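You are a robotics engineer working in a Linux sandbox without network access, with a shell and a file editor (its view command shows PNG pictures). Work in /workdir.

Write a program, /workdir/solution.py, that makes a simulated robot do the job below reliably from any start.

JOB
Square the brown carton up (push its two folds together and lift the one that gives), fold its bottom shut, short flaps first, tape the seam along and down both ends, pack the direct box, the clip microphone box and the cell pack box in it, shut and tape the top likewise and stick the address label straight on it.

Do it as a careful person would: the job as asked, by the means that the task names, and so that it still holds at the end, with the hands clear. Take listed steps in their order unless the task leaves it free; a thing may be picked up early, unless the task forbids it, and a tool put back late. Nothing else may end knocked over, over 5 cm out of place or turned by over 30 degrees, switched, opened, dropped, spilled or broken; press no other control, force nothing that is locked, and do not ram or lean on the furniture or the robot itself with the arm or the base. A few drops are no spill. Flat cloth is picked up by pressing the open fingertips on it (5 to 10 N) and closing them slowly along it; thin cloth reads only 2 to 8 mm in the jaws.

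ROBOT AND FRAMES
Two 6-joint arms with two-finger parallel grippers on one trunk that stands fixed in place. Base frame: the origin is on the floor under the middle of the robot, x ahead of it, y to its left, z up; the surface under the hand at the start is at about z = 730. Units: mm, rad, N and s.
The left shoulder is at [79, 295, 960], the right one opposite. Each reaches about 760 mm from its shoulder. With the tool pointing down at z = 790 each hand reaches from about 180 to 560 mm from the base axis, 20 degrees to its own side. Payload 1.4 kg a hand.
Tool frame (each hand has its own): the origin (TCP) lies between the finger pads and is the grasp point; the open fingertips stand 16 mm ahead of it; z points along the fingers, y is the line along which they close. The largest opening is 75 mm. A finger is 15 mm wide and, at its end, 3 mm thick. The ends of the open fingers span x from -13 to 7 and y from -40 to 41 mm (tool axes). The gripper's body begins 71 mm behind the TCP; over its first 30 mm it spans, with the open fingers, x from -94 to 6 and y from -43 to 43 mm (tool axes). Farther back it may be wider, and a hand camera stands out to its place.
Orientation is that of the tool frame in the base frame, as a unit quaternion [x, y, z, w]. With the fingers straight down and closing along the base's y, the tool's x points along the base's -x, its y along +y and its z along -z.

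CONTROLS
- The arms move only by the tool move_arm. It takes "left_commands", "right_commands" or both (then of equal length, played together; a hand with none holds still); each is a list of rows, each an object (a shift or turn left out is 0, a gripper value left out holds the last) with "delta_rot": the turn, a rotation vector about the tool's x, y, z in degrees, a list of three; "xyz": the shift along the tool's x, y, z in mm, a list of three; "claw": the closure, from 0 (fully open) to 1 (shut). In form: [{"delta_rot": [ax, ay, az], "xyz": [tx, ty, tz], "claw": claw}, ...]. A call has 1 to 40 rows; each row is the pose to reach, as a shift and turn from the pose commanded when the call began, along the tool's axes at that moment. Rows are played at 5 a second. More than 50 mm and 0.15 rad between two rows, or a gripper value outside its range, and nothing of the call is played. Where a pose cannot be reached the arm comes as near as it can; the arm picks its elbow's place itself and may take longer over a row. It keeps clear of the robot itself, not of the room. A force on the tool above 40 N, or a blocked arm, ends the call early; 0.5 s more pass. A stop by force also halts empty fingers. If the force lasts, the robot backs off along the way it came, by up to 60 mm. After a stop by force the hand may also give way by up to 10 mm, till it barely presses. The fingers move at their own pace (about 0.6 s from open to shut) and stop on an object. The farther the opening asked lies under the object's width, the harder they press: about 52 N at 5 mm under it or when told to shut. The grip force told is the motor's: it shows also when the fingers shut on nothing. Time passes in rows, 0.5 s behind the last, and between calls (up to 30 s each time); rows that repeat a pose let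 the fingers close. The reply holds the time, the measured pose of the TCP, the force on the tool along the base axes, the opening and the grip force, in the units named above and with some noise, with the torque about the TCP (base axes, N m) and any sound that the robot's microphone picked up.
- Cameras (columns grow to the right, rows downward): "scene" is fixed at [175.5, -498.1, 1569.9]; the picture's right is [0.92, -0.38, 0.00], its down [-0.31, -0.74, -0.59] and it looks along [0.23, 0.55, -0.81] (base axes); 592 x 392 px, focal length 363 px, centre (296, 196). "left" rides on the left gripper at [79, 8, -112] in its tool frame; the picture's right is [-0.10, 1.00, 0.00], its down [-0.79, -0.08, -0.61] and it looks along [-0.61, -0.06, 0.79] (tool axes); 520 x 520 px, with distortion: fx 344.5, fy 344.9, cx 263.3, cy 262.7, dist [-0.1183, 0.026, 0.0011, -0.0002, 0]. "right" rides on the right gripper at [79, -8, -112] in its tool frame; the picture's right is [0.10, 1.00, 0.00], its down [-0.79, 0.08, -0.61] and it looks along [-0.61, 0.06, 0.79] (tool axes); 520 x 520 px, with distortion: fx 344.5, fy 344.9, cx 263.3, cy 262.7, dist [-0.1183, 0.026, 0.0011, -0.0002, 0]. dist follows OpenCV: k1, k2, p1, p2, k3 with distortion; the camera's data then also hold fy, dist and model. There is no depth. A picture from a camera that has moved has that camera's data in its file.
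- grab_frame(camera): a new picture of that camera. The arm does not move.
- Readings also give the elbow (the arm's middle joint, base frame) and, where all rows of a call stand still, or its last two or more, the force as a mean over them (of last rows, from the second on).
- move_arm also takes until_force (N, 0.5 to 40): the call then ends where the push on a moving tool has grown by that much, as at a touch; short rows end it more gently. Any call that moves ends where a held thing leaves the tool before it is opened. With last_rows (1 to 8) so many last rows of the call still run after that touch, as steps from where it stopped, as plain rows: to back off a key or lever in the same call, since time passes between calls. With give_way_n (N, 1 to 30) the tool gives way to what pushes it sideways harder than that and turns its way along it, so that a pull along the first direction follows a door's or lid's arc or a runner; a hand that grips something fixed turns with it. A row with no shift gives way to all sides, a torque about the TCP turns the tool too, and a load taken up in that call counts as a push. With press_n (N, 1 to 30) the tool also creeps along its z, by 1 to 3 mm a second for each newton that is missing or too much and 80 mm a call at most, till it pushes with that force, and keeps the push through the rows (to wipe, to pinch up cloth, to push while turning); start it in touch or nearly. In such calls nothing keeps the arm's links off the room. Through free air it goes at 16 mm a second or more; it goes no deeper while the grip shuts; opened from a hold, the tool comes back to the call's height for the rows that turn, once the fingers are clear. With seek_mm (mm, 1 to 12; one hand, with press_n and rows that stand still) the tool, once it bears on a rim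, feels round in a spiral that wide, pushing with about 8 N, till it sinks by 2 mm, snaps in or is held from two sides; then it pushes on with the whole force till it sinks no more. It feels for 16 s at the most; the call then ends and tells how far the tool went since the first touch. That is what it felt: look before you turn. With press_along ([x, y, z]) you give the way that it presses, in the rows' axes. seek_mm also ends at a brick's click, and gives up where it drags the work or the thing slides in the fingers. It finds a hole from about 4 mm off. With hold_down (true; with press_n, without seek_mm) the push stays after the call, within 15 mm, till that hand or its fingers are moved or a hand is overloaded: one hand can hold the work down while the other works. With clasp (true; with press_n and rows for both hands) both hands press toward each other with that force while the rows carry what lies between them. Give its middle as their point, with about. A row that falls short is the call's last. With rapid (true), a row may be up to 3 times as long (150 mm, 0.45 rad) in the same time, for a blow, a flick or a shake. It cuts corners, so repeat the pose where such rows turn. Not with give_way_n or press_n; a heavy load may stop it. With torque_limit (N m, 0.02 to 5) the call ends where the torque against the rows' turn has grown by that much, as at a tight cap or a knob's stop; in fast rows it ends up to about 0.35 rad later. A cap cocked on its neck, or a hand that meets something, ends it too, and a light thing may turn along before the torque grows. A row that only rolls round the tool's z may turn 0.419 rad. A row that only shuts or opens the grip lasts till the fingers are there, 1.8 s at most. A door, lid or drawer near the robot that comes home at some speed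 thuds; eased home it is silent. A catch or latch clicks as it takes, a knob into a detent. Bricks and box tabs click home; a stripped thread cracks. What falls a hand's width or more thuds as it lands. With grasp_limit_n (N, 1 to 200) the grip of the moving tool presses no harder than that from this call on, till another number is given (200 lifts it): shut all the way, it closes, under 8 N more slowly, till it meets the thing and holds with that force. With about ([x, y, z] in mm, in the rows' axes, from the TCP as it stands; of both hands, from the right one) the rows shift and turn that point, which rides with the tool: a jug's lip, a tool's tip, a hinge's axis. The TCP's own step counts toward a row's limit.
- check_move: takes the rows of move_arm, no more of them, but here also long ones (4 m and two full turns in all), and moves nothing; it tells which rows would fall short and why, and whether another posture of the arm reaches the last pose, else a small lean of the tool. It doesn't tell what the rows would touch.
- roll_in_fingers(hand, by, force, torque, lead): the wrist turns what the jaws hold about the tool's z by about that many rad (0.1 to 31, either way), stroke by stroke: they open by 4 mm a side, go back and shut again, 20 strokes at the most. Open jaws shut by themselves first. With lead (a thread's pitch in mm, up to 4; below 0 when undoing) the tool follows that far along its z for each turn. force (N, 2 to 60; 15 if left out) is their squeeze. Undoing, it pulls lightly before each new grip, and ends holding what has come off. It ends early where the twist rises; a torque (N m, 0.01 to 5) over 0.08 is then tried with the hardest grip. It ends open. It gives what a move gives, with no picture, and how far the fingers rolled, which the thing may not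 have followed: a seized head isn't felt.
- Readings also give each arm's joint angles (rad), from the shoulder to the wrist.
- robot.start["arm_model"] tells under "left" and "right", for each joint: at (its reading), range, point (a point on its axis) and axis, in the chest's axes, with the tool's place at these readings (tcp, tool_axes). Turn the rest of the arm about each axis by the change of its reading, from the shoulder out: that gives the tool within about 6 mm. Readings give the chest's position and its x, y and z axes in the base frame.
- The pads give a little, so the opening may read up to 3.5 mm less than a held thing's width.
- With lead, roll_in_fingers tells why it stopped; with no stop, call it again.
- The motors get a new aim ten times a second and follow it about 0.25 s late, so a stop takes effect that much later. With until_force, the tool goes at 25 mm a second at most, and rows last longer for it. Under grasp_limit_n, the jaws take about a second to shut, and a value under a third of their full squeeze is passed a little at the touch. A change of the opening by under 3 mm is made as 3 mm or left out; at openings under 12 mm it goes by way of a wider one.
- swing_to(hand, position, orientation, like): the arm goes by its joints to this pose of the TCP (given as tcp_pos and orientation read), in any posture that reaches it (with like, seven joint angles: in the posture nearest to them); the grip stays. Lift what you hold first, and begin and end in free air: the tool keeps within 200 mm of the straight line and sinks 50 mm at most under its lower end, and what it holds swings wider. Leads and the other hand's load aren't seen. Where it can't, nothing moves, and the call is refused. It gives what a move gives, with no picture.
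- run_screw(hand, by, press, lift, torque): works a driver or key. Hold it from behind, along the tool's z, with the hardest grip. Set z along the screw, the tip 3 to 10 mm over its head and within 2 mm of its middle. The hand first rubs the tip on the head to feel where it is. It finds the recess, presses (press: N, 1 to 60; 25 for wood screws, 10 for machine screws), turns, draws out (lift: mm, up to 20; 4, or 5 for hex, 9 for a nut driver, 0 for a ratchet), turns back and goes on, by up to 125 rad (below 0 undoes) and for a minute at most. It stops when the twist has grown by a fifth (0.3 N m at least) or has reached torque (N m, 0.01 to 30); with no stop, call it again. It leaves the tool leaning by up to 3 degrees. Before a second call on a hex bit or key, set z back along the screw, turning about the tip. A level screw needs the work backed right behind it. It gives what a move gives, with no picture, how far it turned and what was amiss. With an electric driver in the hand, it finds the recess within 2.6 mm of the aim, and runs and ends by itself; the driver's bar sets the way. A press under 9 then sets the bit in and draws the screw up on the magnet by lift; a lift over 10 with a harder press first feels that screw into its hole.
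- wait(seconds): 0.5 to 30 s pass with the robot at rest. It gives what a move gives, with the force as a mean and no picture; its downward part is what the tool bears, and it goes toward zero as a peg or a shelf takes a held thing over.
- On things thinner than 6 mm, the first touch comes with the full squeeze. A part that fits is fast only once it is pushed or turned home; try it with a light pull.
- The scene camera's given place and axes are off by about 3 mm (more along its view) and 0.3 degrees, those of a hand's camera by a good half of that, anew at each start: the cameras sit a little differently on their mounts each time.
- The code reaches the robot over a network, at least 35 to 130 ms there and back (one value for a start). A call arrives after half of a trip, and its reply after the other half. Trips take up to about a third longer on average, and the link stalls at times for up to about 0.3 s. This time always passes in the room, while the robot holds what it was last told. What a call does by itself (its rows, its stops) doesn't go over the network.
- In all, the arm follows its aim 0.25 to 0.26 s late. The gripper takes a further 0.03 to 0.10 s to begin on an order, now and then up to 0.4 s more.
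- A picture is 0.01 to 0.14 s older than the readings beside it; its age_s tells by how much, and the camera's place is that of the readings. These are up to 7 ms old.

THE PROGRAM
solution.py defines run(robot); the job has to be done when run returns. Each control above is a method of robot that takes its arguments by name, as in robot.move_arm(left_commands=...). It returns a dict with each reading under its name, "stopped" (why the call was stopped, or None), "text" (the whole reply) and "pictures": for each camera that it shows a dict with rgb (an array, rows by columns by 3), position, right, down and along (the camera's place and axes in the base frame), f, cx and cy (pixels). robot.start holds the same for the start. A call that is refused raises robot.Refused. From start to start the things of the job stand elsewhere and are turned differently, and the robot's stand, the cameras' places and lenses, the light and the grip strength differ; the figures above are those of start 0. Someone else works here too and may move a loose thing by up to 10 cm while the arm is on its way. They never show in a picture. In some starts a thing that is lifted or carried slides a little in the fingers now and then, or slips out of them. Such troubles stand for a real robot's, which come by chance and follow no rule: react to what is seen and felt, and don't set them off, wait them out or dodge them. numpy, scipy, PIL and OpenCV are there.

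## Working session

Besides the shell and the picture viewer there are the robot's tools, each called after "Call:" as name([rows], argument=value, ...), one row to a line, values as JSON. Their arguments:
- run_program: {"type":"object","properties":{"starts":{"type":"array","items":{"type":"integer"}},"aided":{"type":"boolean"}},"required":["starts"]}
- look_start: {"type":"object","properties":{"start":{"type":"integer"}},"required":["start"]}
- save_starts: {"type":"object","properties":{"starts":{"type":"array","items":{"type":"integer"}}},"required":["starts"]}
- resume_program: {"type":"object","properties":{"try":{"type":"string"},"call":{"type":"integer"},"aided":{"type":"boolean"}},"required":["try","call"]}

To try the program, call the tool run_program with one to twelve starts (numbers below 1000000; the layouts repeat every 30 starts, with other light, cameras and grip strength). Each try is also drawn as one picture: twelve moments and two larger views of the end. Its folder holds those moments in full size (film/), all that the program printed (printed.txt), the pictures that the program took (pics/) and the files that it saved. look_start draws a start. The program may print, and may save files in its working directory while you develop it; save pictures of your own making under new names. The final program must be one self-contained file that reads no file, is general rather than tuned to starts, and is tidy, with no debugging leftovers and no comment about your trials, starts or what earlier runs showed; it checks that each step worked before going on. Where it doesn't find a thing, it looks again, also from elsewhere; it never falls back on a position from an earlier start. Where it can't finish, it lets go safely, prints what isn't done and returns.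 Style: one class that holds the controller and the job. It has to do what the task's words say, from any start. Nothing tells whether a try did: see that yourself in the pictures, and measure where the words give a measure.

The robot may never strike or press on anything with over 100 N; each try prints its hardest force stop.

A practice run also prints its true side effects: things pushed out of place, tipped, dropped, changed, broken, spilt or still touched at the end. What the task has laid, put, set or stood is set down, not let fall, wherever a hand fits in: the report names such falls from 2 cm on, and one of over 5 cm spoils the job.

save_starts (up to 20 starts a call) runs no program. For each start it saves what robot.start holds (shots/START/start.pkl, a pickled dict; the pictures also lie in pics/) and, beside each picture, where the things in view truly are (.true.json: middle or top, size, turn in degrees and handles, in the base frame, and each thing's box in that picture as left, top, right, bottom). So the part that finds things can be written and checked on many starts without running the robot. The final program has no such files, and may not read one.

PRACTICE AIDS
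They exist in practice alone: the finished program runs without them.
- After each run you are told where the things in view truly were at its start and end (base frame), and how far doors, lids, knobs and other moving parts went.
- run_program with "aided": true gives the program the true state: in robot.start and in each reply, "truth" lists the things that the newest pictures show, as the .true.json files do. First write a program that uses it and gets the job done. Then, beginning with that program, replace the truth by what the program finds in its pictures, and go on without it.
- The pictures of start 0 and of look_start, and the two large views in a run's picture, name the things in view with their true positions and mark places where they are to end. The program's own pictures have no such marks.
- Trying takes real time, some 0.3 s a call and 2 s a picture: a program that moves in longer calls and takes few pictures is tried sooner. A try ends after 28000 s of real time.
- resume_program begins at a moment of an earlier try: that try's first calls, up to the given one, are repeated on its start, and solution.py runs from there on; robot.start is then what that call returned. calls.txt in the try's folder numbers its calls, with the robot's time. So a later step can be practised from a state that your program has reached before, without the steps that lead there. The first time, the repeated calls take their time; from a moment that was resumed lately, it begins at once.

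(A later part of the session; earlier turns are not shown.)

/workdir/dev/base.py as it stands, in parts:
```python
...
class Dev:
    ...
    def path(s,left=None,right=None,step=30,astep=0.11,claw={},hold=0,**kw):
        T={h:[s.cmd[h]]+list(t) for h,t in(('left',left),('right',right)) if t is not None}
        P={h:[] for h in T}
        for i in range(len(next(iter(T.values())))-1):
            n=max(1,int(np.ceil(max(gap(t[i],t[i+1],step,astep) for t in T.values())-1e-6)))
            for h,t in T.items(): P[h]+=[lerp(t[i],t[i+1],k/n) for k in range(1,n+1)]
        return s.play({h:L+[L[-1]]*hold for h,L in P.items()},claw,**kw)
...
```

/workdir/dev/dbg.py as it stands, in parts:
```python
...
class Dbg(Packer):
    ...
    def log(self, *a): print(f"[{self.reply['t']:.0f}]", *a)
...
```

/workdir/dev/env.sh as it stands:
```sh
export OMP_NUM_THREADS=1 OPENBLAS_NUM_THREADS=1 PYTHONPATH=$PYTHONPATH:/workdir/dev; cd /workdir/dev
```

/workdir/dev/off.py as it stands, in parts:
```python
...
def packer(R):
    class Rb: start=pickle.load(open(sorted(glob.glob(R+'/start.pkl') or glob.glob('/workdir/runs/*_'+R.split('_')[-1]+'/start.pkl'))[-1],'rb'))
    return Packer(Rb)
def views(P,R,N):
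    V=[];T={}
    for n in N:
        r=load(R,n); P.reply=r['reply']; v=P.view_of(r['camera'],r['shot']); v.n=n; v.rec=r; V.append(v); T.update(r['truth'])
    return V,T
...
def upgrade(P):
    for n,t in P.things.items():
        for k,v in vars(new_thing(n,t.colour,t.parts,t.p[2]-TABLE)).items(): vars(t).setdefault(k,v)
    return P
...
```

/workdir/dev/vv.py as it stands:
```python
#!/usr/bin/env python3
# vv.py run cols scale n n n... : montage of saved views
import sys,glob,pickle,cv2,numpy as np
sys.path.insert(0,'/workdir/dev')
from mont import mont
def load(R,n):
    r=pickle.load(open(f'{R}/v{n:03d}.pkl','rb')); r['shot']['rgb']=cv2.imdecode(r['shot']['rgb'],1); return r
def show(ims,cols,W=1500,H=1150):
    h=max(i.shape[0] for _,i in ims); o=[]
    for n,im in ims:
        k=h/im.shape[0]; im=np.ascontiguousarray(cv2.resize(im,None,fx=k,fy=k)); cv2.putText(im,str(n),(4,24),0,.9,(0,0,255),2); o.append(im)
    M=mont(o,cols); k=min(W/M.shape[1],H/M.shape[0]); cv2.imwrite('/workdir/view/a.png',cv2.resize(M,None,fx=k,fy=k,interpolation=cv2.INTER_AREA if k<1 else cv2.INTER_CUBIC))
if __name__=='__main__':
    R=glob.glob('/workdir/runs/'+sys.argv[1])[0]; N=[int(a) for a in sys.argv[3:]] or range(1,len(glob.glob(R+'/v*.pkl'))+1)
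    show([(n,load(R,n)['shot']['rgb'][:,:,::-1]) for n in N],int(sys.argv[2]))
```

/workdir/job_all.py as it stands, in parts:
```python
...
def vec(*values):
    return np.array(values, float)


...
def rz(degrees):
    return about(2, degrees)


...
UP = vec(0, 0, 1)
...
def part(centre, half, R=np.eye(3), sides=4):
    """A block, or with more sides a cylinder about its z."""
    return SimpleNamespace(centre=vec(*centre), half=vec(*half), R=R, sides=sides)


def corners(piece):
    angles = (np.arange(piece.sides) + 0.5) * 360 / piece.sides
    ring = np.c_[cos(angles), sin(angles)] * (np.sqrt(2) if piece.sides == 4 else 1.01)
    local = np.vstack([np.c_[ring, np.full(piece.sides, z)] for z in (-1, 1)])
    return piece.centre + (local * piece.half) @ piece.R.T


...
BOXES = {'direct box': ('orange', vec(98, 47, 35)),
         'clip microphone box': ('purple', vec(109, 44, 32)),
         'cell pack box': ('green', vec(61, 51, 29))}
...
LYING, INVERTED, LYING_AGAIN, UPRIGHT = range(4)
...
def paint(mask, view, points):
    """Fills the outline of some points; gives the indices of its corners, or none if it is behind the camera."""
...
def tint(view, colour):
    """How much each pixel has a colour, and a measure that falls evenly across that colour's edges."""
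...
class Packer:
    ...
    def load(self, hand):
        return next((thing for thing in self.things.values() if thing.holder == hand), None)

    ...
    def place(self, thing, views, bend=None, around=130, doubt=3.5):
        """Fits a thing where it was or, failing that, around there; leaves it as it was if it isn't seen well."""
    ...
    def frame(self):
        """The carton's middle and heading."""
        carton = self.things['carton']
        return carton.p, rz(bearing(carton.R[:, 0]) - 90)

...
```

```bash
cd /workdir; cat src/b_motion.py
```

```text
class Packer:
    """The controller and the job."""

    def __init__(self, robot):
        self.robot = robot
        self.reply = robot.start
        self.random = np.random.default_rng(0)
        self.error = {hand: np.zeros(len(ARM_SPREAD)) for hand in HANDS}
        self.error['scene'] = np.zeros(len(SCENE_SPREAD))
        self.aim = {hand: self.joints(hand) for hand in HANDS}
        self.width = {hand: WIDEST for hand in HANDS}
        self.mounts = {hand: self.mount(hand) for hand in HANDS}
        self.busy = ()
        self.adrift = set()
        self.things = {}
        self.unseen = [part((700, 0, TABLE), (540, 900, 105)), part((900, 0, TABLE), (300, 900, 290))]
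        self.sounds = []
        self.table = None
        self.turns = LYING
        self.stations = {}
        self.homes = {}
        self.gun_worth = 20
        self.trim = np.zeros(3)
        self.mislaid = set()
        self.taped = []
        self.packed = []
        self.hold = None
        self.labelled = False

    # ------------------------------------------------------------------------------------ true kinematics

    def joints(self, hand):
        return np.delete(np.array(self.reply[hand + '_joint angles'], float), 2)

    def foot(self, hand):
        """Pose that takes the nominal arm to where it really stands."""
        error, pivot = self.error[hand], SHOULDER[hand] - 40 * UP
        R = turn(error[6:9])
        return pivot - R @ pivot + error[9:12], R

    def forward(self, hand, q):
        """True joint points, TCP and tool axes at these joint readings."""
        points, _, p, R = chain(hand, q + self.error[hand][:6] + sag(hand, q))
        shift, tilt = self.foot(hand)
        return points @ tilt.T + shift, p @ tilt.T + shift, tilt @ R

    def inverse(self, hand, pose):
        """Joint readings at which the tool truly has this pose."""
        shift, tilt = self.foot(hand)
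        q = solve_arm(hand, (pose[0] - shift) @ tilt, tilt.T @ pose[1]) - self.error[hand][:6]
        return q - sag(hand, q)

    def pose(self, hand):
        return self.forward(hand, self.joints(hand))[1:]

    def aimed(self, hand):
        return self.forward(hand, self.aim[hand])[1:]

    def spot(self, hand, spot=(-1.5, 0, 16)):
        p, R = self.pose(hand)
        return p + R @ vec(*spot)

    def pushing(self, hand, pose, *loads):
        """The aim at which the soft arm rests at a pose while it exerts (point, force) loads."""
        q = self.inverse(hand, pose)
        if slack(q) < -12:
            return pose
        points, axes, p, _ = chain(hand, q)
        torque = sum((axes * np.cross(point + p - pose[0] - points, force)).sum(1) for point, force in loads)
        return self.forward(hand, q + torque / 1000 / STIFFNESS)[1:]

    # ------------------------------------------------------------------------------------------ clearance

    def load(self, hand):
        return next((thing for thing in self.things.values() if thing.holder == hand), None)

    def load_balls(self, thing, grip):
        """Balls that fill a thing which has this pose in the tool frame."""
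        inside = copy.copy(thing)
        inside.p, inside.R = grip
        balls = []
        for piece in parts_of(inside, hidden=True):
            radius = max(piece.half.min(), 8)
            points = lattice(piece, max(1.2 * radius, 25), radius)
            balls.append(np.c_[points, np.full(len(points), radius)])
        return np.vstack(balls)

    def balls(self, hand, q, width=None, load=True, as_read=False):
        """Balls that cover an arm at a posture, or at each of a stack; load may be a (thing, grip) pair."""
        points, *_, p, R = chain(hand, q) if as_read else self.forward(hand, q)
        local = hand_balls(hand, self.width[hand] if width is None else width)
        if load is True:
            load = self.load(hand) and (self.load(hand), self.load(hand).grip)
        if load:
            local = np.vstack([local, self.load_balls(*load)])
        links = [(0, 0, 50), (1, .25, 42), (1, .5, 42), (1, .75, 42), (2, 0, 46), (2, .2, 44), (2, .4, 44),
                 (2, .6, 42), (2, .8, 40), (3, 0, 40), (3, .5, 40)]
        arm = np.stack([points[..., k, :] * (1 - t) + points[..., k + 1, :] * t for k, t, _ in links], -2)
        centres = np.concatenate([arm, p[..., None, :] + local[:, :3] @ np.swapaxes(R, -1, -2)], -2)
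        radii = np.r_[[radius for _, _, radius in links], local[:, 3]]
        return np.concatenate([centres, np.broadcast_to(radii[:, None], centres.shape[:-1] + (1,))], -1)

    def obstacles(self, skip=()):
        """The parts of all that stands around, but for the named things."""
        pieces = PLATFORM + self.unseen + ([] if 'table' in skip else [TABLE_TOP])
        for thing in self.things.values():
            if thing.name not in skip and not thing.holder:
                pieces = pieces + parts_of(thing, hidden=True)
        return pieces

    def clearance(self, hand, q, skip=(), width=None, load=True):
        """Distance of an arm from the room, the things and its own foot."""
        balls = self.balls(hand, q, width, load)
        foot = beads(SHOULDER[hand] - 150 * UP, SHOULDER[hand], 62, 4)
        gap = np.minimum(gaps(balls, self.obstacles(skip)), ball_gaps(balls[..., 9:, :], foot))
        return np.minimum(gap, ball_gaps(balls[..., 11:, :], balls[..., 1:5, :]))

    def apart(self, hand, q, width=None):
        """Distance of an arm from the other one."""
        return ball_gaps(self.balls(hand, q, width), self.balls(OTHER[hand], self.aim[OTHER[hand]]))

    def leeway(self, hand, q, others):
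        """How far an arm is from where the robot, which goes by its readings, stops it short of the other one."""
        other = self.balls(OTHER[hand], others, load=None, as_read=True).reshape(-1, 4)
        return ball_gaps(self.balls(hand, q, load=None, as_read=True), other) - 50

    def route(self, hand, goal, width=None, room=22):
        """Postures that lead to a goal through free air and keep a load over the table; None if there are none."""
        ends, load = np.array([self.aim[hand], goal]), self.load(hand)
        weight = vec(400, 400, 350, 220, 200, 130)

        def margins(q):
            _, p, R = self.forward(hand, q)
            over_table = self.on_table((p + R @ load.grip[0])[:, None]) - 30 if load else np.full(len(q), room)
            return np.c_[self.clearance(hand, q, width=width), self.apart(hand, q, width) - room,
                         self.leeway(hand, q, self.aim[OTHER[hand]]), over_table]

        tight = np.minimum(margins(ends), room) - 2

        def free(q):
            away = np.linalg.norm((q[:, None] - ends) * weight, axis=-1)
            wrist = self.forward(hand, q)[0][:, 4] - SHOULDER[hand]
            ahead = (rz(SIDE[hand] * np.degrees(q[:, 0])) @ wrist[..., None])[:, 0, 0]
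            need = np.minimum((tight + away[..., None] * (0.08, 0.08, 0.08, 0)).min(1), room)
            return (margins(q) >= need).all(1) & (ahead > 70)

        def passable(a, b):
            return free(np.linspace(a, b, 3 + int(np.linalg.norm((a - b) * weight) / 14))[1:-1]).all()

        if passable(*ends):
            return [goal]
        _, p, R = self.forward(hand, ends)
        nodes, known = ends, {(0, 1): False}
        for spread in (0.2, 0.4, 0.7):
            lifts = [self.inverse(hand, (p + up * UP - back * R[..., 2], R))
                     for up, back in self.random.uniform(0, 400 * spread, (12, 2)) * (1, 0.6)]
            line = np.linspace(*ends, 60) + self.random.normal(0, spread, (60, 6)) - vec(0, spread / 2, 0, 0, 0, 0)
            fresh = np.vstack(lifts + [line])
            fresh = fresh[slack(fresh) > 3]
            nodes = np.vstack([nodes, fresh[free(fresh)]]) if len(fresh) else nodes
            cost = np.linalg.norm((nodes[:, None] - nodes) * weight, axis=-1) + 60
            for _ in range(120):
                for (i, j), good in known.items():
                    cost[i, j] = cost[j, i] = cost[i, j] if good else np.inf
                before = dijkstra(cost, indices=0, return_predecessors=True)[1]
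                if before[1] < 0:
                    break
                way = [1]
                while way[0]:
                    way.insert(0, before[way[0]])
                for edge in map(tuple, np.sort(np.c_[way[:-1], way[1:]])):
                    if edge not in known:
                        known[edge] = passable(*nodes[list(edge)])
                    if not known[edge]:
                        break
                else:
                    return list(nodes[way[1:]])
        return None

    # --------------------------------------------------------------------------------------------- moving

    def call(self, control, **arguments):
        self.reply = getattr(self.robot, control)(**arguments)
        self.sounds.append(str(self.reply.get('heard') or ''))
        for thing in self.things.values():
            if thing.holder:
                thing.p, thing.R = compose(self.pose(thing.holder), thing.grip)
        return self.reply

    def anchor(self, hand):
        """Makes the arm's aim known again, by aiming it at where it is."""
        self.aim[hand] = np.clip(self.joints(hand), LOWER, UPPER)
        self.adrift.discard(hand)
        _, _, p, R = chain(hand, self.aim[hand])
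        try:
            self.call('swing_to', hand=hand, position=p.tolist(),
                      orientation=Rotation.from_matrix(R).as_quat().tolist(), like=self.reply[hand + '_joint angles'])
        except self.robot.Refused:
            self.aim[hand] = self.joints(hand)

    def play(self, postures, width=None, hold=0, **options):
        """Plays equally long lists of postures; a width is one opening or one for each posture."""
        count = len(next(iter(postures.values())))
        width = {hand: np.broadcast_to(opening, count) for hand, opening in (width or {}).items()}
        rows, last = [], dict(self.aim)
        for k in list(range(count)) + [count - 1] * hold:
            pieces = 1
            while True:
                cut = {hand: np.linspace(last[hand], postures[hand][k], pieces + 1) for hand in postures}
                poses = [list(zip(*chain(hand, cut[hand])[2:])) for hand in cut]
                if all(steps_between(a, b, 45, 0.14) == 1 for line in poses for a, b in zip(line, line[1:])):
                    break
                pieces += 1
            rows += [(k, {hand: cut[hand][i + 1] for hand in cut}) for i in range(pieces)]
            last = rows[-1][1]
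        for first in range(0, len(rows), 40):
            batch, commands = rows[first:first + 40], {}
            for hand in postures:
                origin = invert(chain(hand, self.aim[hand])[2:])
                commands[hand + '_commands'] = []
                for k, posture in batch:
                    p, R = compose(origin, chain(hand, posture[hand])[2:])
                    row = {'xyz': p.tolist(), 'delta_rot': np.degrees(turn_between(np.eye(3), R)).tolist()}
                    if hand in width:
                        self.width[hand] = float(np.clip(width[hand][k], 0, WIDEST))
                        row['claw'] = 1 - self.width[hand] / WIDEST
                    commands[hand + '_commands'].append(row)
            stopped = self.call('move_arm', **commands, **options)['stopped']
            self.aim.update(batch[-1][1])
            self.adrift.update(hand for hand in HANDS for key in self.reply if f'{hand} hand out of reach' in key)
            if stopped:
                for hand in HANDS:
                    self.anchor(hand)
                raise RuntimeError(f'a move was stopped: {stopped}')

    def posture(self, hand, pose):
        """Joint readings for a pose; at the limits of the arm the tool leans a little about its fingertips."""
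        q = self.inverse(hand, pose)
        if slack(q) < 0:
            R = np.array([lean for lean, _ in LEANS]) @ pose[1]
            q = self.inverse(hand, (pose[0] + 16 * (pose[1][:, 2] - R[..., 2]), R))
            worth = np.minimum(slack(q), 0) + 0.001 * slack(q) - 0.3 * vec(*[angle for _, angle in LEANS])
            q = q[worth.argmax()]
        if slack(q) < -6:
            raise RuntimeError(f'the {hand} hand cannot reach {pose[0].round()}')
        return np.clip(q, LOWER, UPPER)

    def move(self, paths, step=25, width=None, **options):
        """Moves one hand or both along straight lines to a pose, or through equally long lists of poses."""
        paths = {hand: [self.aimed(hand)] + (path if isinstance(path, list) else [path])
                 for hand, path in paths.items()}
        postures, counts = {hand: [] for hand in paths}, []
        for leg in range(len(next(iter(paths.values()))) - 1):
            counts.append(max(steps_between(path[leg], path[leg + 1], step, 0.11) for path in paths.values()))
            for hand, path in paths.items():
                postures[hand] += [self.posture(hand, blend(path[leg], path[leg + 1], (k + 1) / counts[-1]))
                                   for k in range(counts[-1])]
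        width = {hand: np.repeat(np.broadcast_to(opening, len(counts)), counts)
                 for hand, opening in (width or {}).items()}
        self.play(postures, width, **options)
        for hand in self.adrift.intersection(paths):
            if np.linalg.norm(self.pose(hand)[0] - self.aimed(hand)[0]) > 35:
                raise RuntimeError(f'the {hand} hand has not come to its aim')

    def move_both(self, pose_of, *stages, **options):
        """Moves both hands through the poses that a function gives for a hand and each stage's arguments."""
        self.move({hand: [pose_of(hand, *stage) for stage in stages] for hand in HANDS}, **options)

    def grip(self, hand, width, **options):
        self.play({hand: [self.aim[hand]] * 3}, {hand: width}, **options)

    def travel(self, hand, goal, width=None, hold=1):
        """Takes an arm through free air to a pose or a posture, sending the other arm aside if need be."""
        goal = self.posture(hand, goal) if isinstance(goal, tuple) else goal
        other, widest = OTHER[hand], max(self.width[hand], width or 0)
        if hand in self.adrift:
            self.anchor(hand)
        for room in (22, 22, 22, 8):
            clear = self.clearance(hand, goal, width=widest) > -8 and self.apart(hand, goal, widest) > 0
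            way = self.route(hand, goal, widest, room) if clear or room < 22 else None
            if way and self.follow(hand, way, width, hold):
                return
            if way:
                self.back_off(hand)
            if other not in self.busy and not self.at_rest(other):
                self.follow(other, self.route(other, self.resting(other)) or [self.aim[other]])
        raise RuntimeError(f'the {hand} arm finds no free way')

    def gather(self, poses, width):
        """Takes one hand or both through free air to their poses."""
        for k, (hand, pose) in enumerate(poses.items()):
            with self.keeping(*list(poses)[:k]):
                self.travel(hand, pose, width.get(hand), hold=2)

    def follow(self, hand, way, width=None, hold=1):
        """Leads an arm through some postures; tells whether it has arrived."""
        postures = [q for q in way for _ in range(2)][:-1]
        self.play({hand: postures}, None if width is None else {hand: width}, hold)
        arrived = np.abs(self.joints(hand) - self.aim[hand]).max() < (0.2 if self.load(hand) else 0.07)
        if not arrived or hand in self.adrift:
            self.anchor(hand)
            if arrived:
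                self.play({hand: way[-1:]}, hold=hold)
        return arrived

    def resting(self, hand):
        s = SIDE[hand]
        return self.inverse(hand, (vec(75, 560 * s, 1040), rz(87 * s) @ ry(-25) @ DOWN))

    def at_rest(self, hand):
        return np.abs(self.aim[hand] - self.resting(hand)).max() < 0.01

    def rest(self, *hands):
        for hand in hands:
            if not self.at_rest(hand):
                self.travel(hand, self.resting(hand))

    @contextmanager
    def keeping(self, *hands):
        """Within this, these hands are not sent out of the other one's way."""
        before, self.busy = self.busy, self.busy + hands
        try:
            yield
        finally:
            self.busy = before

    def back_off(self, hand):
        """Takes a hand straight away from what it is close to, by the way that gains the most room."""
        (p, R), q, plans = self.pose(hand), self.joints(hand), []
        if self.clearance(hand, q) > 12 and self.apart(hand, q) > 75:
            return
        for back, up, aside, ahead, pitch in itertools.product((0, 1), (0, 1, 2), (0, 1), (0, 1), (0, 15)):
            way = -back * R[:, 2] + vec(ahead, aside * SIDE[hand], up)
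            if way.any():
                poses = [(p + 70 * share * unit(way), ry(-pitch * share) @ R) for share in (0.2, 0.5, 1)]
                apart = self.apart(hand, np.array([self.inverse(hand, pose) for pose in poses]))
                room = np.minimum(self.ease(hand, poses, None, load=True), 15) + 0.5 * np.minimum(apart, 110)
                plans.append((room.sum() + back - ahead, poses[-1]))
        self.play({hand: [self.posture(hand, blend((p, R), max(plans, key=lambda plan: plan[0])[1], share))
                          for share in np.linspace(0, 1, 7)[1:]]}, hold=1)

    def settle(self, hand, pose, within=1.5):
        """Leans the aim against sag and friction till the tool is at a pose; gives the shift that took."""
        for _ in range(3):
            miss = pose[0] + 16 * pose[1][:, 2] - self.spot(hand, (0, 0, 16))
            if np.linalg.norm(miss) < within:
                break
            self.move({hand: shifted(self.aimed(hand), np.clip(0.8 * miss, -8, 8))}, hold=1)
        return self.aimed(hand)[0] - pose[0]

    def feel(self, hand, direction, spot, limit):
        """Creeps along a direction till a spot of the tool stops following; gives that spot's place."""
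        places = [self.spot(hand, spot)]
        for _ in range(int(limit / 2)):
            self.move({hand: shifted(self.aimed(hand), 2 * direction)}, hold=1)
            places.append(self.spot(hand, spot))
            if len(places) > 3 and (places[-1] - places[-3]) @ direction < 1.6:
                return places[-2]
        raise RuntimeError(f'the {hand} hand feels nothing where it should')

    def dwell(self, seconds):
        self.call('wait', seconds=seconds)

    def heard(self, sound, since):
        return any(sound in heard for heard in self.sounds[since:])
```

```bash
cd /workdir/runs; grep -B1 " NO " 08[6-9]*/log.txt 09*/log.txt | grep -v "^--" | grep -v "092_start78" | sed 's/.log.txt//; s/_start/_/' | cut -c1-120 | grep -B1 " NO " | grep -v "^--" | head -90; ls 092_start53 | grep -v -E "^v|^ck"
```

```text
086_42-[1034] pick_label
086_42:[1039]  see feeder s174,l175 NO m0.53 d0.8 (548 116 768) e(-6 -48 0) 32 tilt0
086_42-[1047] pick_label
086_42:[1053]  see feeder s182,l183 NO m0.53 d0.8 (548 116 768) e(-6 -48 0) 32 tilt0
086_42-[1060] pick_label
086_42:[1065]  see feeder s190,l191 NO m0.53 d0.8 (548 116 768) e(-6 -48 0) 32 tilt0
086_42-[1072] pick_label
086_42:[1077]  see feeder s198,l199 NO m0.53 d0.8 (548 116 768) e(-6 -48 0) 32 tilt0
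086_42-[1084] pick_label
086_42:[1090]  see feeder s206,l207 NO m0.53 d0.8 (548 116 768) e(-6 -48 0) 32 tilt0
086_42-[1097] pick_label
086_42:[1102]  see feeder s214,l215 NO m0.53 d0.8 (548 116 768) e(-6 -48 0) 32 tilt0
086_42-[1109] pick_label
086_42:[1114]  see feeder s222,l223 NO m0.53 d0.8 (548 116 768) e(-6 -48 0) 32 tilt0
086_42-[1121] pick_label
086_42:[1127]  see feeder s230,l231 NO m0.53 d0.8 (548 116 768) e(-6 -48 0) 32 tilt0
086_52-[128] take right gun
086_52:[131]  see gun s26,r27 NO m0.56 d2.7 (597 -625 759) e(-1 35 0) -58 tilt0
086_52-[189] drag gun
086_52:[202]  see gun s44,r45 NO m0.82 d1.0 (571 -622 759) e(-23 36 0) 0 tilt0
086_52-[878]  see carton l176,r177,s178 ok m0.68 d0.5 (446 -114 807) y6 s88
086_52:[878]  see carton l176,r177,s178 NO m0.75 d0.6 (455 -109 851) y3 s87
086_52-[1094]  see cell p l227,r228,s229 ok m0.92 d1.9 (542 257 744) e(-7 3 -0) -0 tilt0
086_52:[1094]  see cell p l227,r228,s229 NO m0.00 dinf (443 259 756) e(-106 5 10) 17 tilt0
086_52-[1390] pick_label
086_52:[1397]  see feeder s283,l284 NO m0.78 d1.2 (796 48 768) e(-9 2 0) -1 tilt0
086_53-[1012] pick_label
086_53:[1017]  see feeder s160,l161 NO m0.65 d0.7 (568 47 768) e(-6 -33 0) 24 tilt0
086_54-[645]  see carton l113,r114,s115 ok m0.73 d0.6 (423 -130 804) y-1 s87
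086_54:[645]  see carton l113,r114,s115 NO m0.69 d0.5 (420 -129 851) y-3 s87
086_54:[645]  see carton l113,r114,s115 NO m0.69 d0.5 (420 -129 785) y-3 s87
086_56-[605]  see carton l99,r100,s101 ok m0.89 d0.9 (436 -112 804) y1 s87
086_56:[605]  see carton l99,r100,s101 NO m0.73 d0.6 (437 -110 851) y-1 s88
086_56:[605]  see carton l99,r100,s101 NO m0.73 d0.6 (437 -110 784) y-1 s88
089_63-[592]  see carton l91,r92,s93 ok m0.81 d0.6 (418 -136 805) y-3 s88
089_63:[592]  see carton l91,r92,s93 NO m0.65 d0.6 (420 -135 851) y-5 s87
089_63:[592]  see carton l91,r92,s93 NO m0.65 d0.6 (420 -135 784) y-5 s87
089_65-[458] views_around
089_65:[466]  see gun r85,s86 NO m0.48 d1.2 (399 -556 759)
089_65-[812] views_around
089_65:[835]  see cell p l149,r150,s151 NO m0.00 dinf (434 349 756) e(2 -1 10) -0 tilt0
092_42-[626]  see carton l99,r100,s101 ok m0.58 d0.5 (418 -140 807) y-2 s87
092_42:[626]  see carton l99,r100,s101 NO m0.73 d0.5 (419 -138 851) y-3 s87
092_80-[165]  see direct l27,r28,s29 ok m0.66 d2.3 (363 278 748) e(-1 -3 -0) 3 tilt0
092_80:[165]  see direct l27,r28,s29 NO m0.00 dinf (338 329 754) e(-26 48 6) 24 tilt0
calls.txt
film
film.png
log.txt
pics
printed.txt
solution.py
start.pkl
```

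```bash
. /workdir/dev/env.sh; cat > ic.py <<'E'
from off import *
import os
rng=np.random.default_rng(0); out=[]
for R in sorted(glob.glob('/workdir/runs/08[569]*_start*')+glob.glob('/workdir/runs/092_start*')):
    fs=sorted(glob.glob(R+'/v*.pkl'))
    if not fs or not os.path.exists(R+'/log.txt') or 'in_carton' not in open(R+'/log.txt').read(): continue
    P=packer(R); P.turns=UPRIGHT; k=0
    for f in fs:
        r=pickle.load(open(f,'rb'))
        if 'in_carton' not in r['where']: continue
        k+=1
        if k>3: break
        n=int(f[-7:-4]); P.error=r['error']; P.things=r['things']; upgrade(P)
        (v,),T=views(P,R,[n]); c,Y=P.frame(); o=''
        op=np.zeros_like(v.hidden); paint(op,v,corners(part(c+47*UP,(66,96,1),Y))); m=op>v.hidden
        h,s,val=cv2.split(v.hsv); o=f"{(tint(v,'orange')[0]*(val>.55))[m].mean():.3f}"
        for name in BOXES:
            t=T.get(name); loc=(vec(*t['centre'])-c)@Y if t else vec(999,999,0); inside=abs(loc[0])<72 and abs(loc[1])<100
            b=copy.copy(P.things[name]); b.holder=None; b.p=c+(b.parts[0].half[2]-45)*UP; b.R=Y@rz(rng.uniform(0,180))
            ok=P.place(b,[v],around=80,doubt=8)
            o+=f" | {name[:2]} {'IN ' if inside else 'out'} {'ok' if ok else 'NO'} m{b.match:.2f} d{b.doubt:.1f}"+(f" e{np.linalg.norm(b.p-t['centre']):.0f}" if ok and t else '')
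            out.append((name,inside,ok,b.match))
        if k==1 or k==3 or '78' in R: print(R[-11:],n,o)
for name in BOXES:
    for ins in (True,False): print(name,ins,sum(1 for a in out if a[:2]==(name,ins)),'ok',sum(1 for a in out if a[:3]==(name,ins,True)))
E
python3 ic.py 2>&1 | cut -c1-160 | tail -52
```

```text
085_start47 148 0.106 | di IN  NO m0.94 d2.7 | cl IN  ok m0.93 d1.0 e6 | ce out NO m0.95 d1.4
085_start51 129 0.162 | di IN  ok m0.69 d1.4 e8 | cl out NO m0.97 d0.6 | ce out NO m0.97 d1.3
085_start51 144 0.152 | di IN  ok m0.67 d1.4 e8 | cl IN  ok m0.93 d1.0 e7 | ce out NO m0.95 d1.2
085_start61 137 0.118 | di IN  NO m0.76 d3.7 | cl out NO m0.99 d0.8 | ce out NO m0.97 d1.5
085_start61 151 0.105 | di IN  ok m0.61 d3.2 e38 | cl IN  ok m0.93 d1.2 e4 | ce IN  ok m0.77 d3.0 e3
086_start30 107 0.135 | di IN  ok m0.85 d1.6 e5 | cl out NO m0.93 d0.8 | ce out NO m0.95 d1.7
086_start30 121 0.103 | di IN  ok m0.72 d1.3 e4 | cl IN  ok m0.71 d1.4 e4 | ce IN  ok m0.74 d3.9 e4
086_start42 127 0.061 | di IN  ok m0.45 d2.6 e35 | cl out NO m0.96 d0.7 | ce out NO m0.95 d1.2
086_start42 141 0.068 | di IN  NO m0.85 d3.4 | cl IN  ok m0.84 d1.5 e2 | ce IN  ok m0.67 d3.5 e9
086_start52 207 0.161 | di IN  NO m0.81 d3.8 | cl out NO m0.93 d1.9 | ce out NO m0.99 d1.1
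086_start52 226 0.130 | di IN  ok m0.46 d3.2 e38 | cl IN  ok m0.80 d1.3 e6 | ce out NO m0.93 d4.6
086_start53 115 0.046 | di IN  NO m0.87 d3.4 | cl out NO m0.97 d0.7 | ce out NO m0.70 d1.6
086_start53 129 0.048 | di IN  NO m0.87 d3.4 | cl IN  ok m0.72 d1.3 e2 | ce IN  ok m0.78 d3.0 e1
086_start54 138 0.092 | di IN  ok m0.48 d2.6 e35 | cl out NO m0.89 d1.6 | ce out NO m0.96 d1.1
086_start54 168 0.093 | di IN  NO m0.92 d3.3 | cl IN  NO m0.97 d5.2 | ce IN  ok m0.82 d4.2 e8
086_start56 124 0.123 | di IN  ok m0.44 d2.7 e36 | cl out NO m0.96 d0.7 | ce out NO m0.96 d1.3
086_start56 138 0.095 | di IN  ok m0.44 d2.5 e35 | cl IN  ok m0.64 d1.9 e25 | ce IN  ok m0.78 d3.6 e3
089_start42 148 0.081 | di IN  ok m0.44 d2.8 e37 | cl out NO m0.96 d0.7 | ce out NO m0.95 d1.2
089_start42 162 0.134 | di IN  NO m0.82 d3.4 | cl IN  ok m0.66 d1.3 e2 | ce IN  ok m0.76 d3.3 e2
089_start51 141 0.142 | di IN  ok m0.50 d2.7 e29 | cl out NO m0.96 d0.6 | ce out NO m0.97 d1.3
089_start51 153 0.111 | di IN  ok m0.53 d2.8 e29 | cl IN  ok m0.89 d1.2 e6 | ce out NO m0.95 d1.2
089_start53 128 0.043 | di IN  NO m0.88 d3.4 | cl out NO m0.96 d0.7 | ce out NO m0.96 d1.4
089_start53 142 0.046 | di IN  NO m0.88 d3.4 | cl IN  ok m0.70 d1.3 e2 | ce IN  ok m0.83 d3.3 e1
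089_start63 116 0.130 | di IN  NO m0.62 d4.0 | cl out NO m0.96 d0.8 | ce out NO m0.96 d1.3
089_start63 130 0.132 | di IN  NO m0.62 d4.0 | cl IN  ok m0.60 d1.5 e5 | ce IN  ok m0.83 d3.2 e5
089_start64 115 0.072 | di IN  ok m0.62 d2.5 e34 | cl out NO m0.98 d4.7 | ce out NO m0.94 d1.6
089_start64 135 0.069 | di IN  ok m0.60 d2.4 e33 | cl IN  ok m0.91 d1.3 e4 | ce IN  ok m0.79 d3.2 e5
089_start65 136 0.111 | di IN  NO m0.74 d4.2 | cl out NO m0.96 d0.7 | ce out NO m0.94 d1.1
089_start65 148 0.079 | di IN  ok m0.47 d2.7 e33 | cl IN  ok m0.75 d1.2 e1 | ce out NO m0.98 d1.3
092_start42 130 0.107 | di IN  ok m0.45 d2.7 e36 | cl out NO m0.96 d0.7 | ce out NO m0.95 d1.3
092_start42 144 0.076 | di IN  NO m0.79 d3.6 | cl IN  ok m0.75 d1.3 e3 | ce IN  ok m0.77 d4.1 e3
092_start53 162 0.049 | di IN  NO m0.66 d4.0 | cl out NO m0.96 d0.7 | ce out NO m0.95 d1.4
092_start53 176 0.059 | di IN  NO m0.66 d4.0 | cl IN  ok m0.75 d1.3 e1 | ce IN  ok m0.82 d3.1 e1
092_start67 121 0.095 | di IN  ok m0.52 d2.5 e32 | cl out NO m0.96 d0.7 | ce out NO m0.96 d2.7
092_start67 135 0.089 | di IN  ok m0.55 d2.3 e32 | cl IN  ok m0.53 d1.3 e5 | ce IN  ok m0.83 d2.6 e2
092_start71 109 0.131 | di IN  ok m0.44 d2.0 e13 | cl out NO m0.96 d0.7 | ce out NO m0.83 d1.5
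092_start71 126 0.107 | di IN  ok m0.68 d1.3 e2 | cl IN  ok m0.53 d1.6 e7 | ce out NO m0.83 d1.5
092_start75 129 0.153 | di IN  ok m0.70 d1.4 e5 | cl out NO m0.97 d0.8 | ce out NO m0.86 d1.7
092_start75 143 0.119 | di IN  ok m0.69 d1.4 e4 | cl IN  ok m0.62 d3.1 e45 | ce IN  ok m0.59 d4.5 e10
092_start78 124 0.000 | di out NO m0.94 d3.1 | cl out NO m0.96 d0.7 | ce out NO m0.97 d1.1
092_start78 168 0.000 | di out NO m0.94 d3.1 | cl IN  ok m0.87 d1.1 e10 | ce out NO m0.97 d1.1
092_start78 177 0.154 | di IN  ok m0.57 d2.1 e20 | cl IN  ok m0.64 d2.0 e9 | ce out NO m0.00 d25.7
092_start80 126 0.090 | di IN  ok m0.50 d2.6 e33 | cl out NO m0.85 d1.1 | ce out NO m0.95 d1.4
092_start80 140 0.076 | di IN  ok m0.48 d2.4 e32 | cl IN  ok m0.46 d3.9 e44 | ce IN  ok m0.78 d3.0 e3
092_start85 121 0.085 | di IN  ok m0.44 d2.7 e32 | cl out NO m1.00 d0.7 | ce out NO m0.98 d1.5
092_start85 137 0.151 | di IN  NO m0.80 d3.7 | cl IN  NO m0.96 d5.2 | ce IN  ok m0.65 d4.6 e11
direct box True 67 ok 40
direct box False 2 ok 0
clip microphone box True 44 ok 42
clip microphone box False 25 ok 0
cell pack box True 16 ok 16
cell pack box False 53 ok 0
```

```bash
cd /workdir/runs; sed -n '32,48p' 092_start78/log.txt | cut -c1-150; echo; grep -B9 -A9 TROUBLE 092_start71/log.txt | cut -c1-190; echo;  grep -B4 -A8 TROUBLE 092_start67/log.txt | cut -c1-190; echo; grep -B14 -A8 TROUBLE 092_start85/log.txt | cut -c1-190
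```

```text
[306]  see carton l58,r59,s60 NO m0.44 d3.0 (448 -120 786) y-2 s48
[306]  see carton l58,r59,s60 ok m0.93 d0.5 (451 -136 735) y-1 s1
[306]  see carton l58,r59,s60 ok m0.78 d0.6 (451 -136 742) y-2 s6
[306]  see carton l58,r59,s60 NO m0.44 d3.0 (448 -120 791) y-2 s55
[306]  see carton l58,r59,s60 NO m0.44 d3.0 (448 -120 804) y-2 s90
[306]  see carton s61 ok m0.98 d1.2 (450 -136 735) y-1 s1
[306]  see carton s62 ok m0.98 d1.2 (450 -137 735) y-1 s1
[306] raise_fold
[317]  see carton s63,l64,r65 ok m0.91 d0.7 (449 -136 735) y-2 s1 e(-11 4 -1)(0 0 -1) a2 b0/0/0/0 t0/0/0/0
[392]  see carton s66,r67 ok m0.84 d1.2 (452 -62 804) y-1 s91 e(-11 4 0)(0 0 1) a92 b0/0/0/0 t?/0/0/0
[392] == 3 shut and tape the bottom cpu32
[392] tip_by_flap (413 -128 730)
[398]  see carton s68,r69 ok m0.90 d0.9 (453 -63 804) y-2 s92 e(-10 3 0)(0 0 0) a92 b0/0/0/0 t0/0/?/0
[420]  see carton s70 ok m0.96 d1.7 (417 -126 851) y-3 s90
[420]  see carton s71 ok m0.97 d1.7 (417 -126 851) y-3 s89
[420] fold_short_flaps
[431]  see carton s72,l73,r74 ok m0.82 d0.7 (415 -128 851) y-4 s90 e(-10 1 0)(0 0 -1) a89 b0/0/0/-1 t0/0/?/0

[630]  see carton s101,l102 ok m0.81 d0.8 (436 50 783) y-1 s88 e(-2 2 1)(0 0 1) a87 b90/90/90/90 t-36/-36/-1/1
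[630] pack_box direct box
[630] take left direct box
[640]  grip direct v105 m0.91 d3.3 by(0 0 0) 0deg (400 340 780) e(4 4 1)
[645]  see carton s106,l107 ok m0.81 d1.8 (437 49 783) y-2 s87 e(-1 1 1)(0 0 0) a87 b90/?/90/90 t-36/-36/-1/1
[645]  grip direct v108 m0.55 d4.9 by(0 0 0) 0deg (428 47 941) e(1 1 -1)
[664]  in_carton direct box True (393 48 755) e(-4 3 0) 1 tilt0
[664] pack_box clip microphone box
[664] take left clip microphone box
[677] TROUBLE the fingers have missed the clip microphone box ['pack', 'f', 'pack_box', 'f', 'take']
Trying to pack the boxes: the fingers have missed the clip microphone box.
[677] recover
[685]  see carton s113 ok m0.97 d1.3 (435 50 783) y-2 s88
[691]  in_carton clip microphone box False (350 439 746) e(11 71 0) -0 tilt0
[691] views_around
[715]  see clip m l115,r116,s117 ok m0.91 d0.9 (338 369 746) e(-1 1 0) 1 tilt0
[715]  see clip m l115,r116,s117 ok m0.44 d1.6 (338 368 752) e(-1 0 6) -7 tilt0
[715]  see carton s118 ok m0.97 d1.3 (435 50 783) y-2 s88
[715]  see carton s119 ok m0.97 d1.3 (435 50 783) y-2 s88

[175] set_down left (470 350 746)
[178]  grip clip m v37 m0.98 d2.4 by(0 0 0) 0deg (469 350 777) e(-1 2 -1)
[184] take left cell pack box
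[189]  see cell p s40,l41 ok m0.96 d1.5 (580 -126 744) e(-2 7 -0) 0 tilt0
[189] TROUBLE the left hand cannot reach [ 592. -121.  810.] ['prepare', 'park_boxes', '<genexpr>', 'park', 'transfer', 'f', 'take', 'approach', 'gather', 'travel', 'posture']
Trying to make room: the left hand cannot reach [ 592. -121.  810.].
[189] recover
[199]  see carton s43 ok m0.96 d1.5 (388 -233 736) y3 s2
[199]  see carton s44 ok m0.95 d1.5 (388 -233 736) y3 s2
[199] take left cell pack box
[215]  grip cell p v47 m0.92 d4.8 by(0 0 0) 0deg (579 -126 774) e(-3 6 -1)
[215] set_down left (500 260 744)
[219]  grip cell p v48 m0.92 d4.8 by(0 0 0) 0deg (500 260 775) e(1 6 1)

[713]  see carton s125,l126 ok m0.72 d1.9 (412 28 783) y-6 s87 e(2 1 1)(0 0 0) a87 b90/?/90/90 t-41/-36/1/1
[714]  see carton s127,l128 ok m0.68 d1.9 (412 28 783) y-6 s87 e(2 1 1)(0 0 0) a87 b90/90/90/90 t-41/-36/1/1
[714]  grip clip m v129 m0.96 d5.2 by(0 0 0) 0deg (428 -16 940) e(3 3 -1)
[725]  in_carton clip microphone box True (425 -11 754) e(2 3 1) -1 tilt0
[725] pack_box cell pack box
[725] take left cell pack box
[737]  grip cell p v133 m0.94 d3.5 by(0 0 0) 0deg (319 291 776) e(5 2 0)
[742]  see carton s134,l135 ok m0.78 d1.0 (412 27 783) y-7 s87 e(2 0 1)(0 0 0) a87 b90/?/90/90 t-41/-36/1/1
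[742]  grip cell p v136 m0.94 d3.6 by(0 0 0) 0deg (432 84 936) e(5 3 -2)
[752]  in_carton cell pack box True (435 85 752) e(-10 4 0) 0 tilt0
[752] == 6 shut and tape the top cpu42
[752] fold_short_flaps
[761]  see carton s138,l139,r140 ok m0.67 d0.6 (411 29 783) y-6 s86 e(1 2 1)(0 0 0) a87 b90/90/90/? t-41/-36/1/1
[790]  lag 24.6
[793] TROUBLE a short flap does not go in ['shut', 'f', 'fold_short_flaps']
Trying to shut and tape the top: a short flap does not go in.
[793] recover
[806]  see carton s142 ok m0.96 d1.4 (410 27 783) y-6 s87
[806]  see carton s143 ok m0.96 d1.4 (410 27 783) y-6 s87
[806] fold_short_flaps
[817]  see carton s144,l145,r146 ok m0.75 d0.6 (410 27 783) y-6 s85 e(1 0 1)(0 0 0) a87 b90/90/90/90 t78/80/1/1
[844]  lag -3.8
[848]  see carton s147,l148,r149 ok m0.64 d0.6 (410 26 783) y-7 s85 e(1 -1 1)(0 0 -1) a87 b90/?/90/90 t90/89/0/0
```

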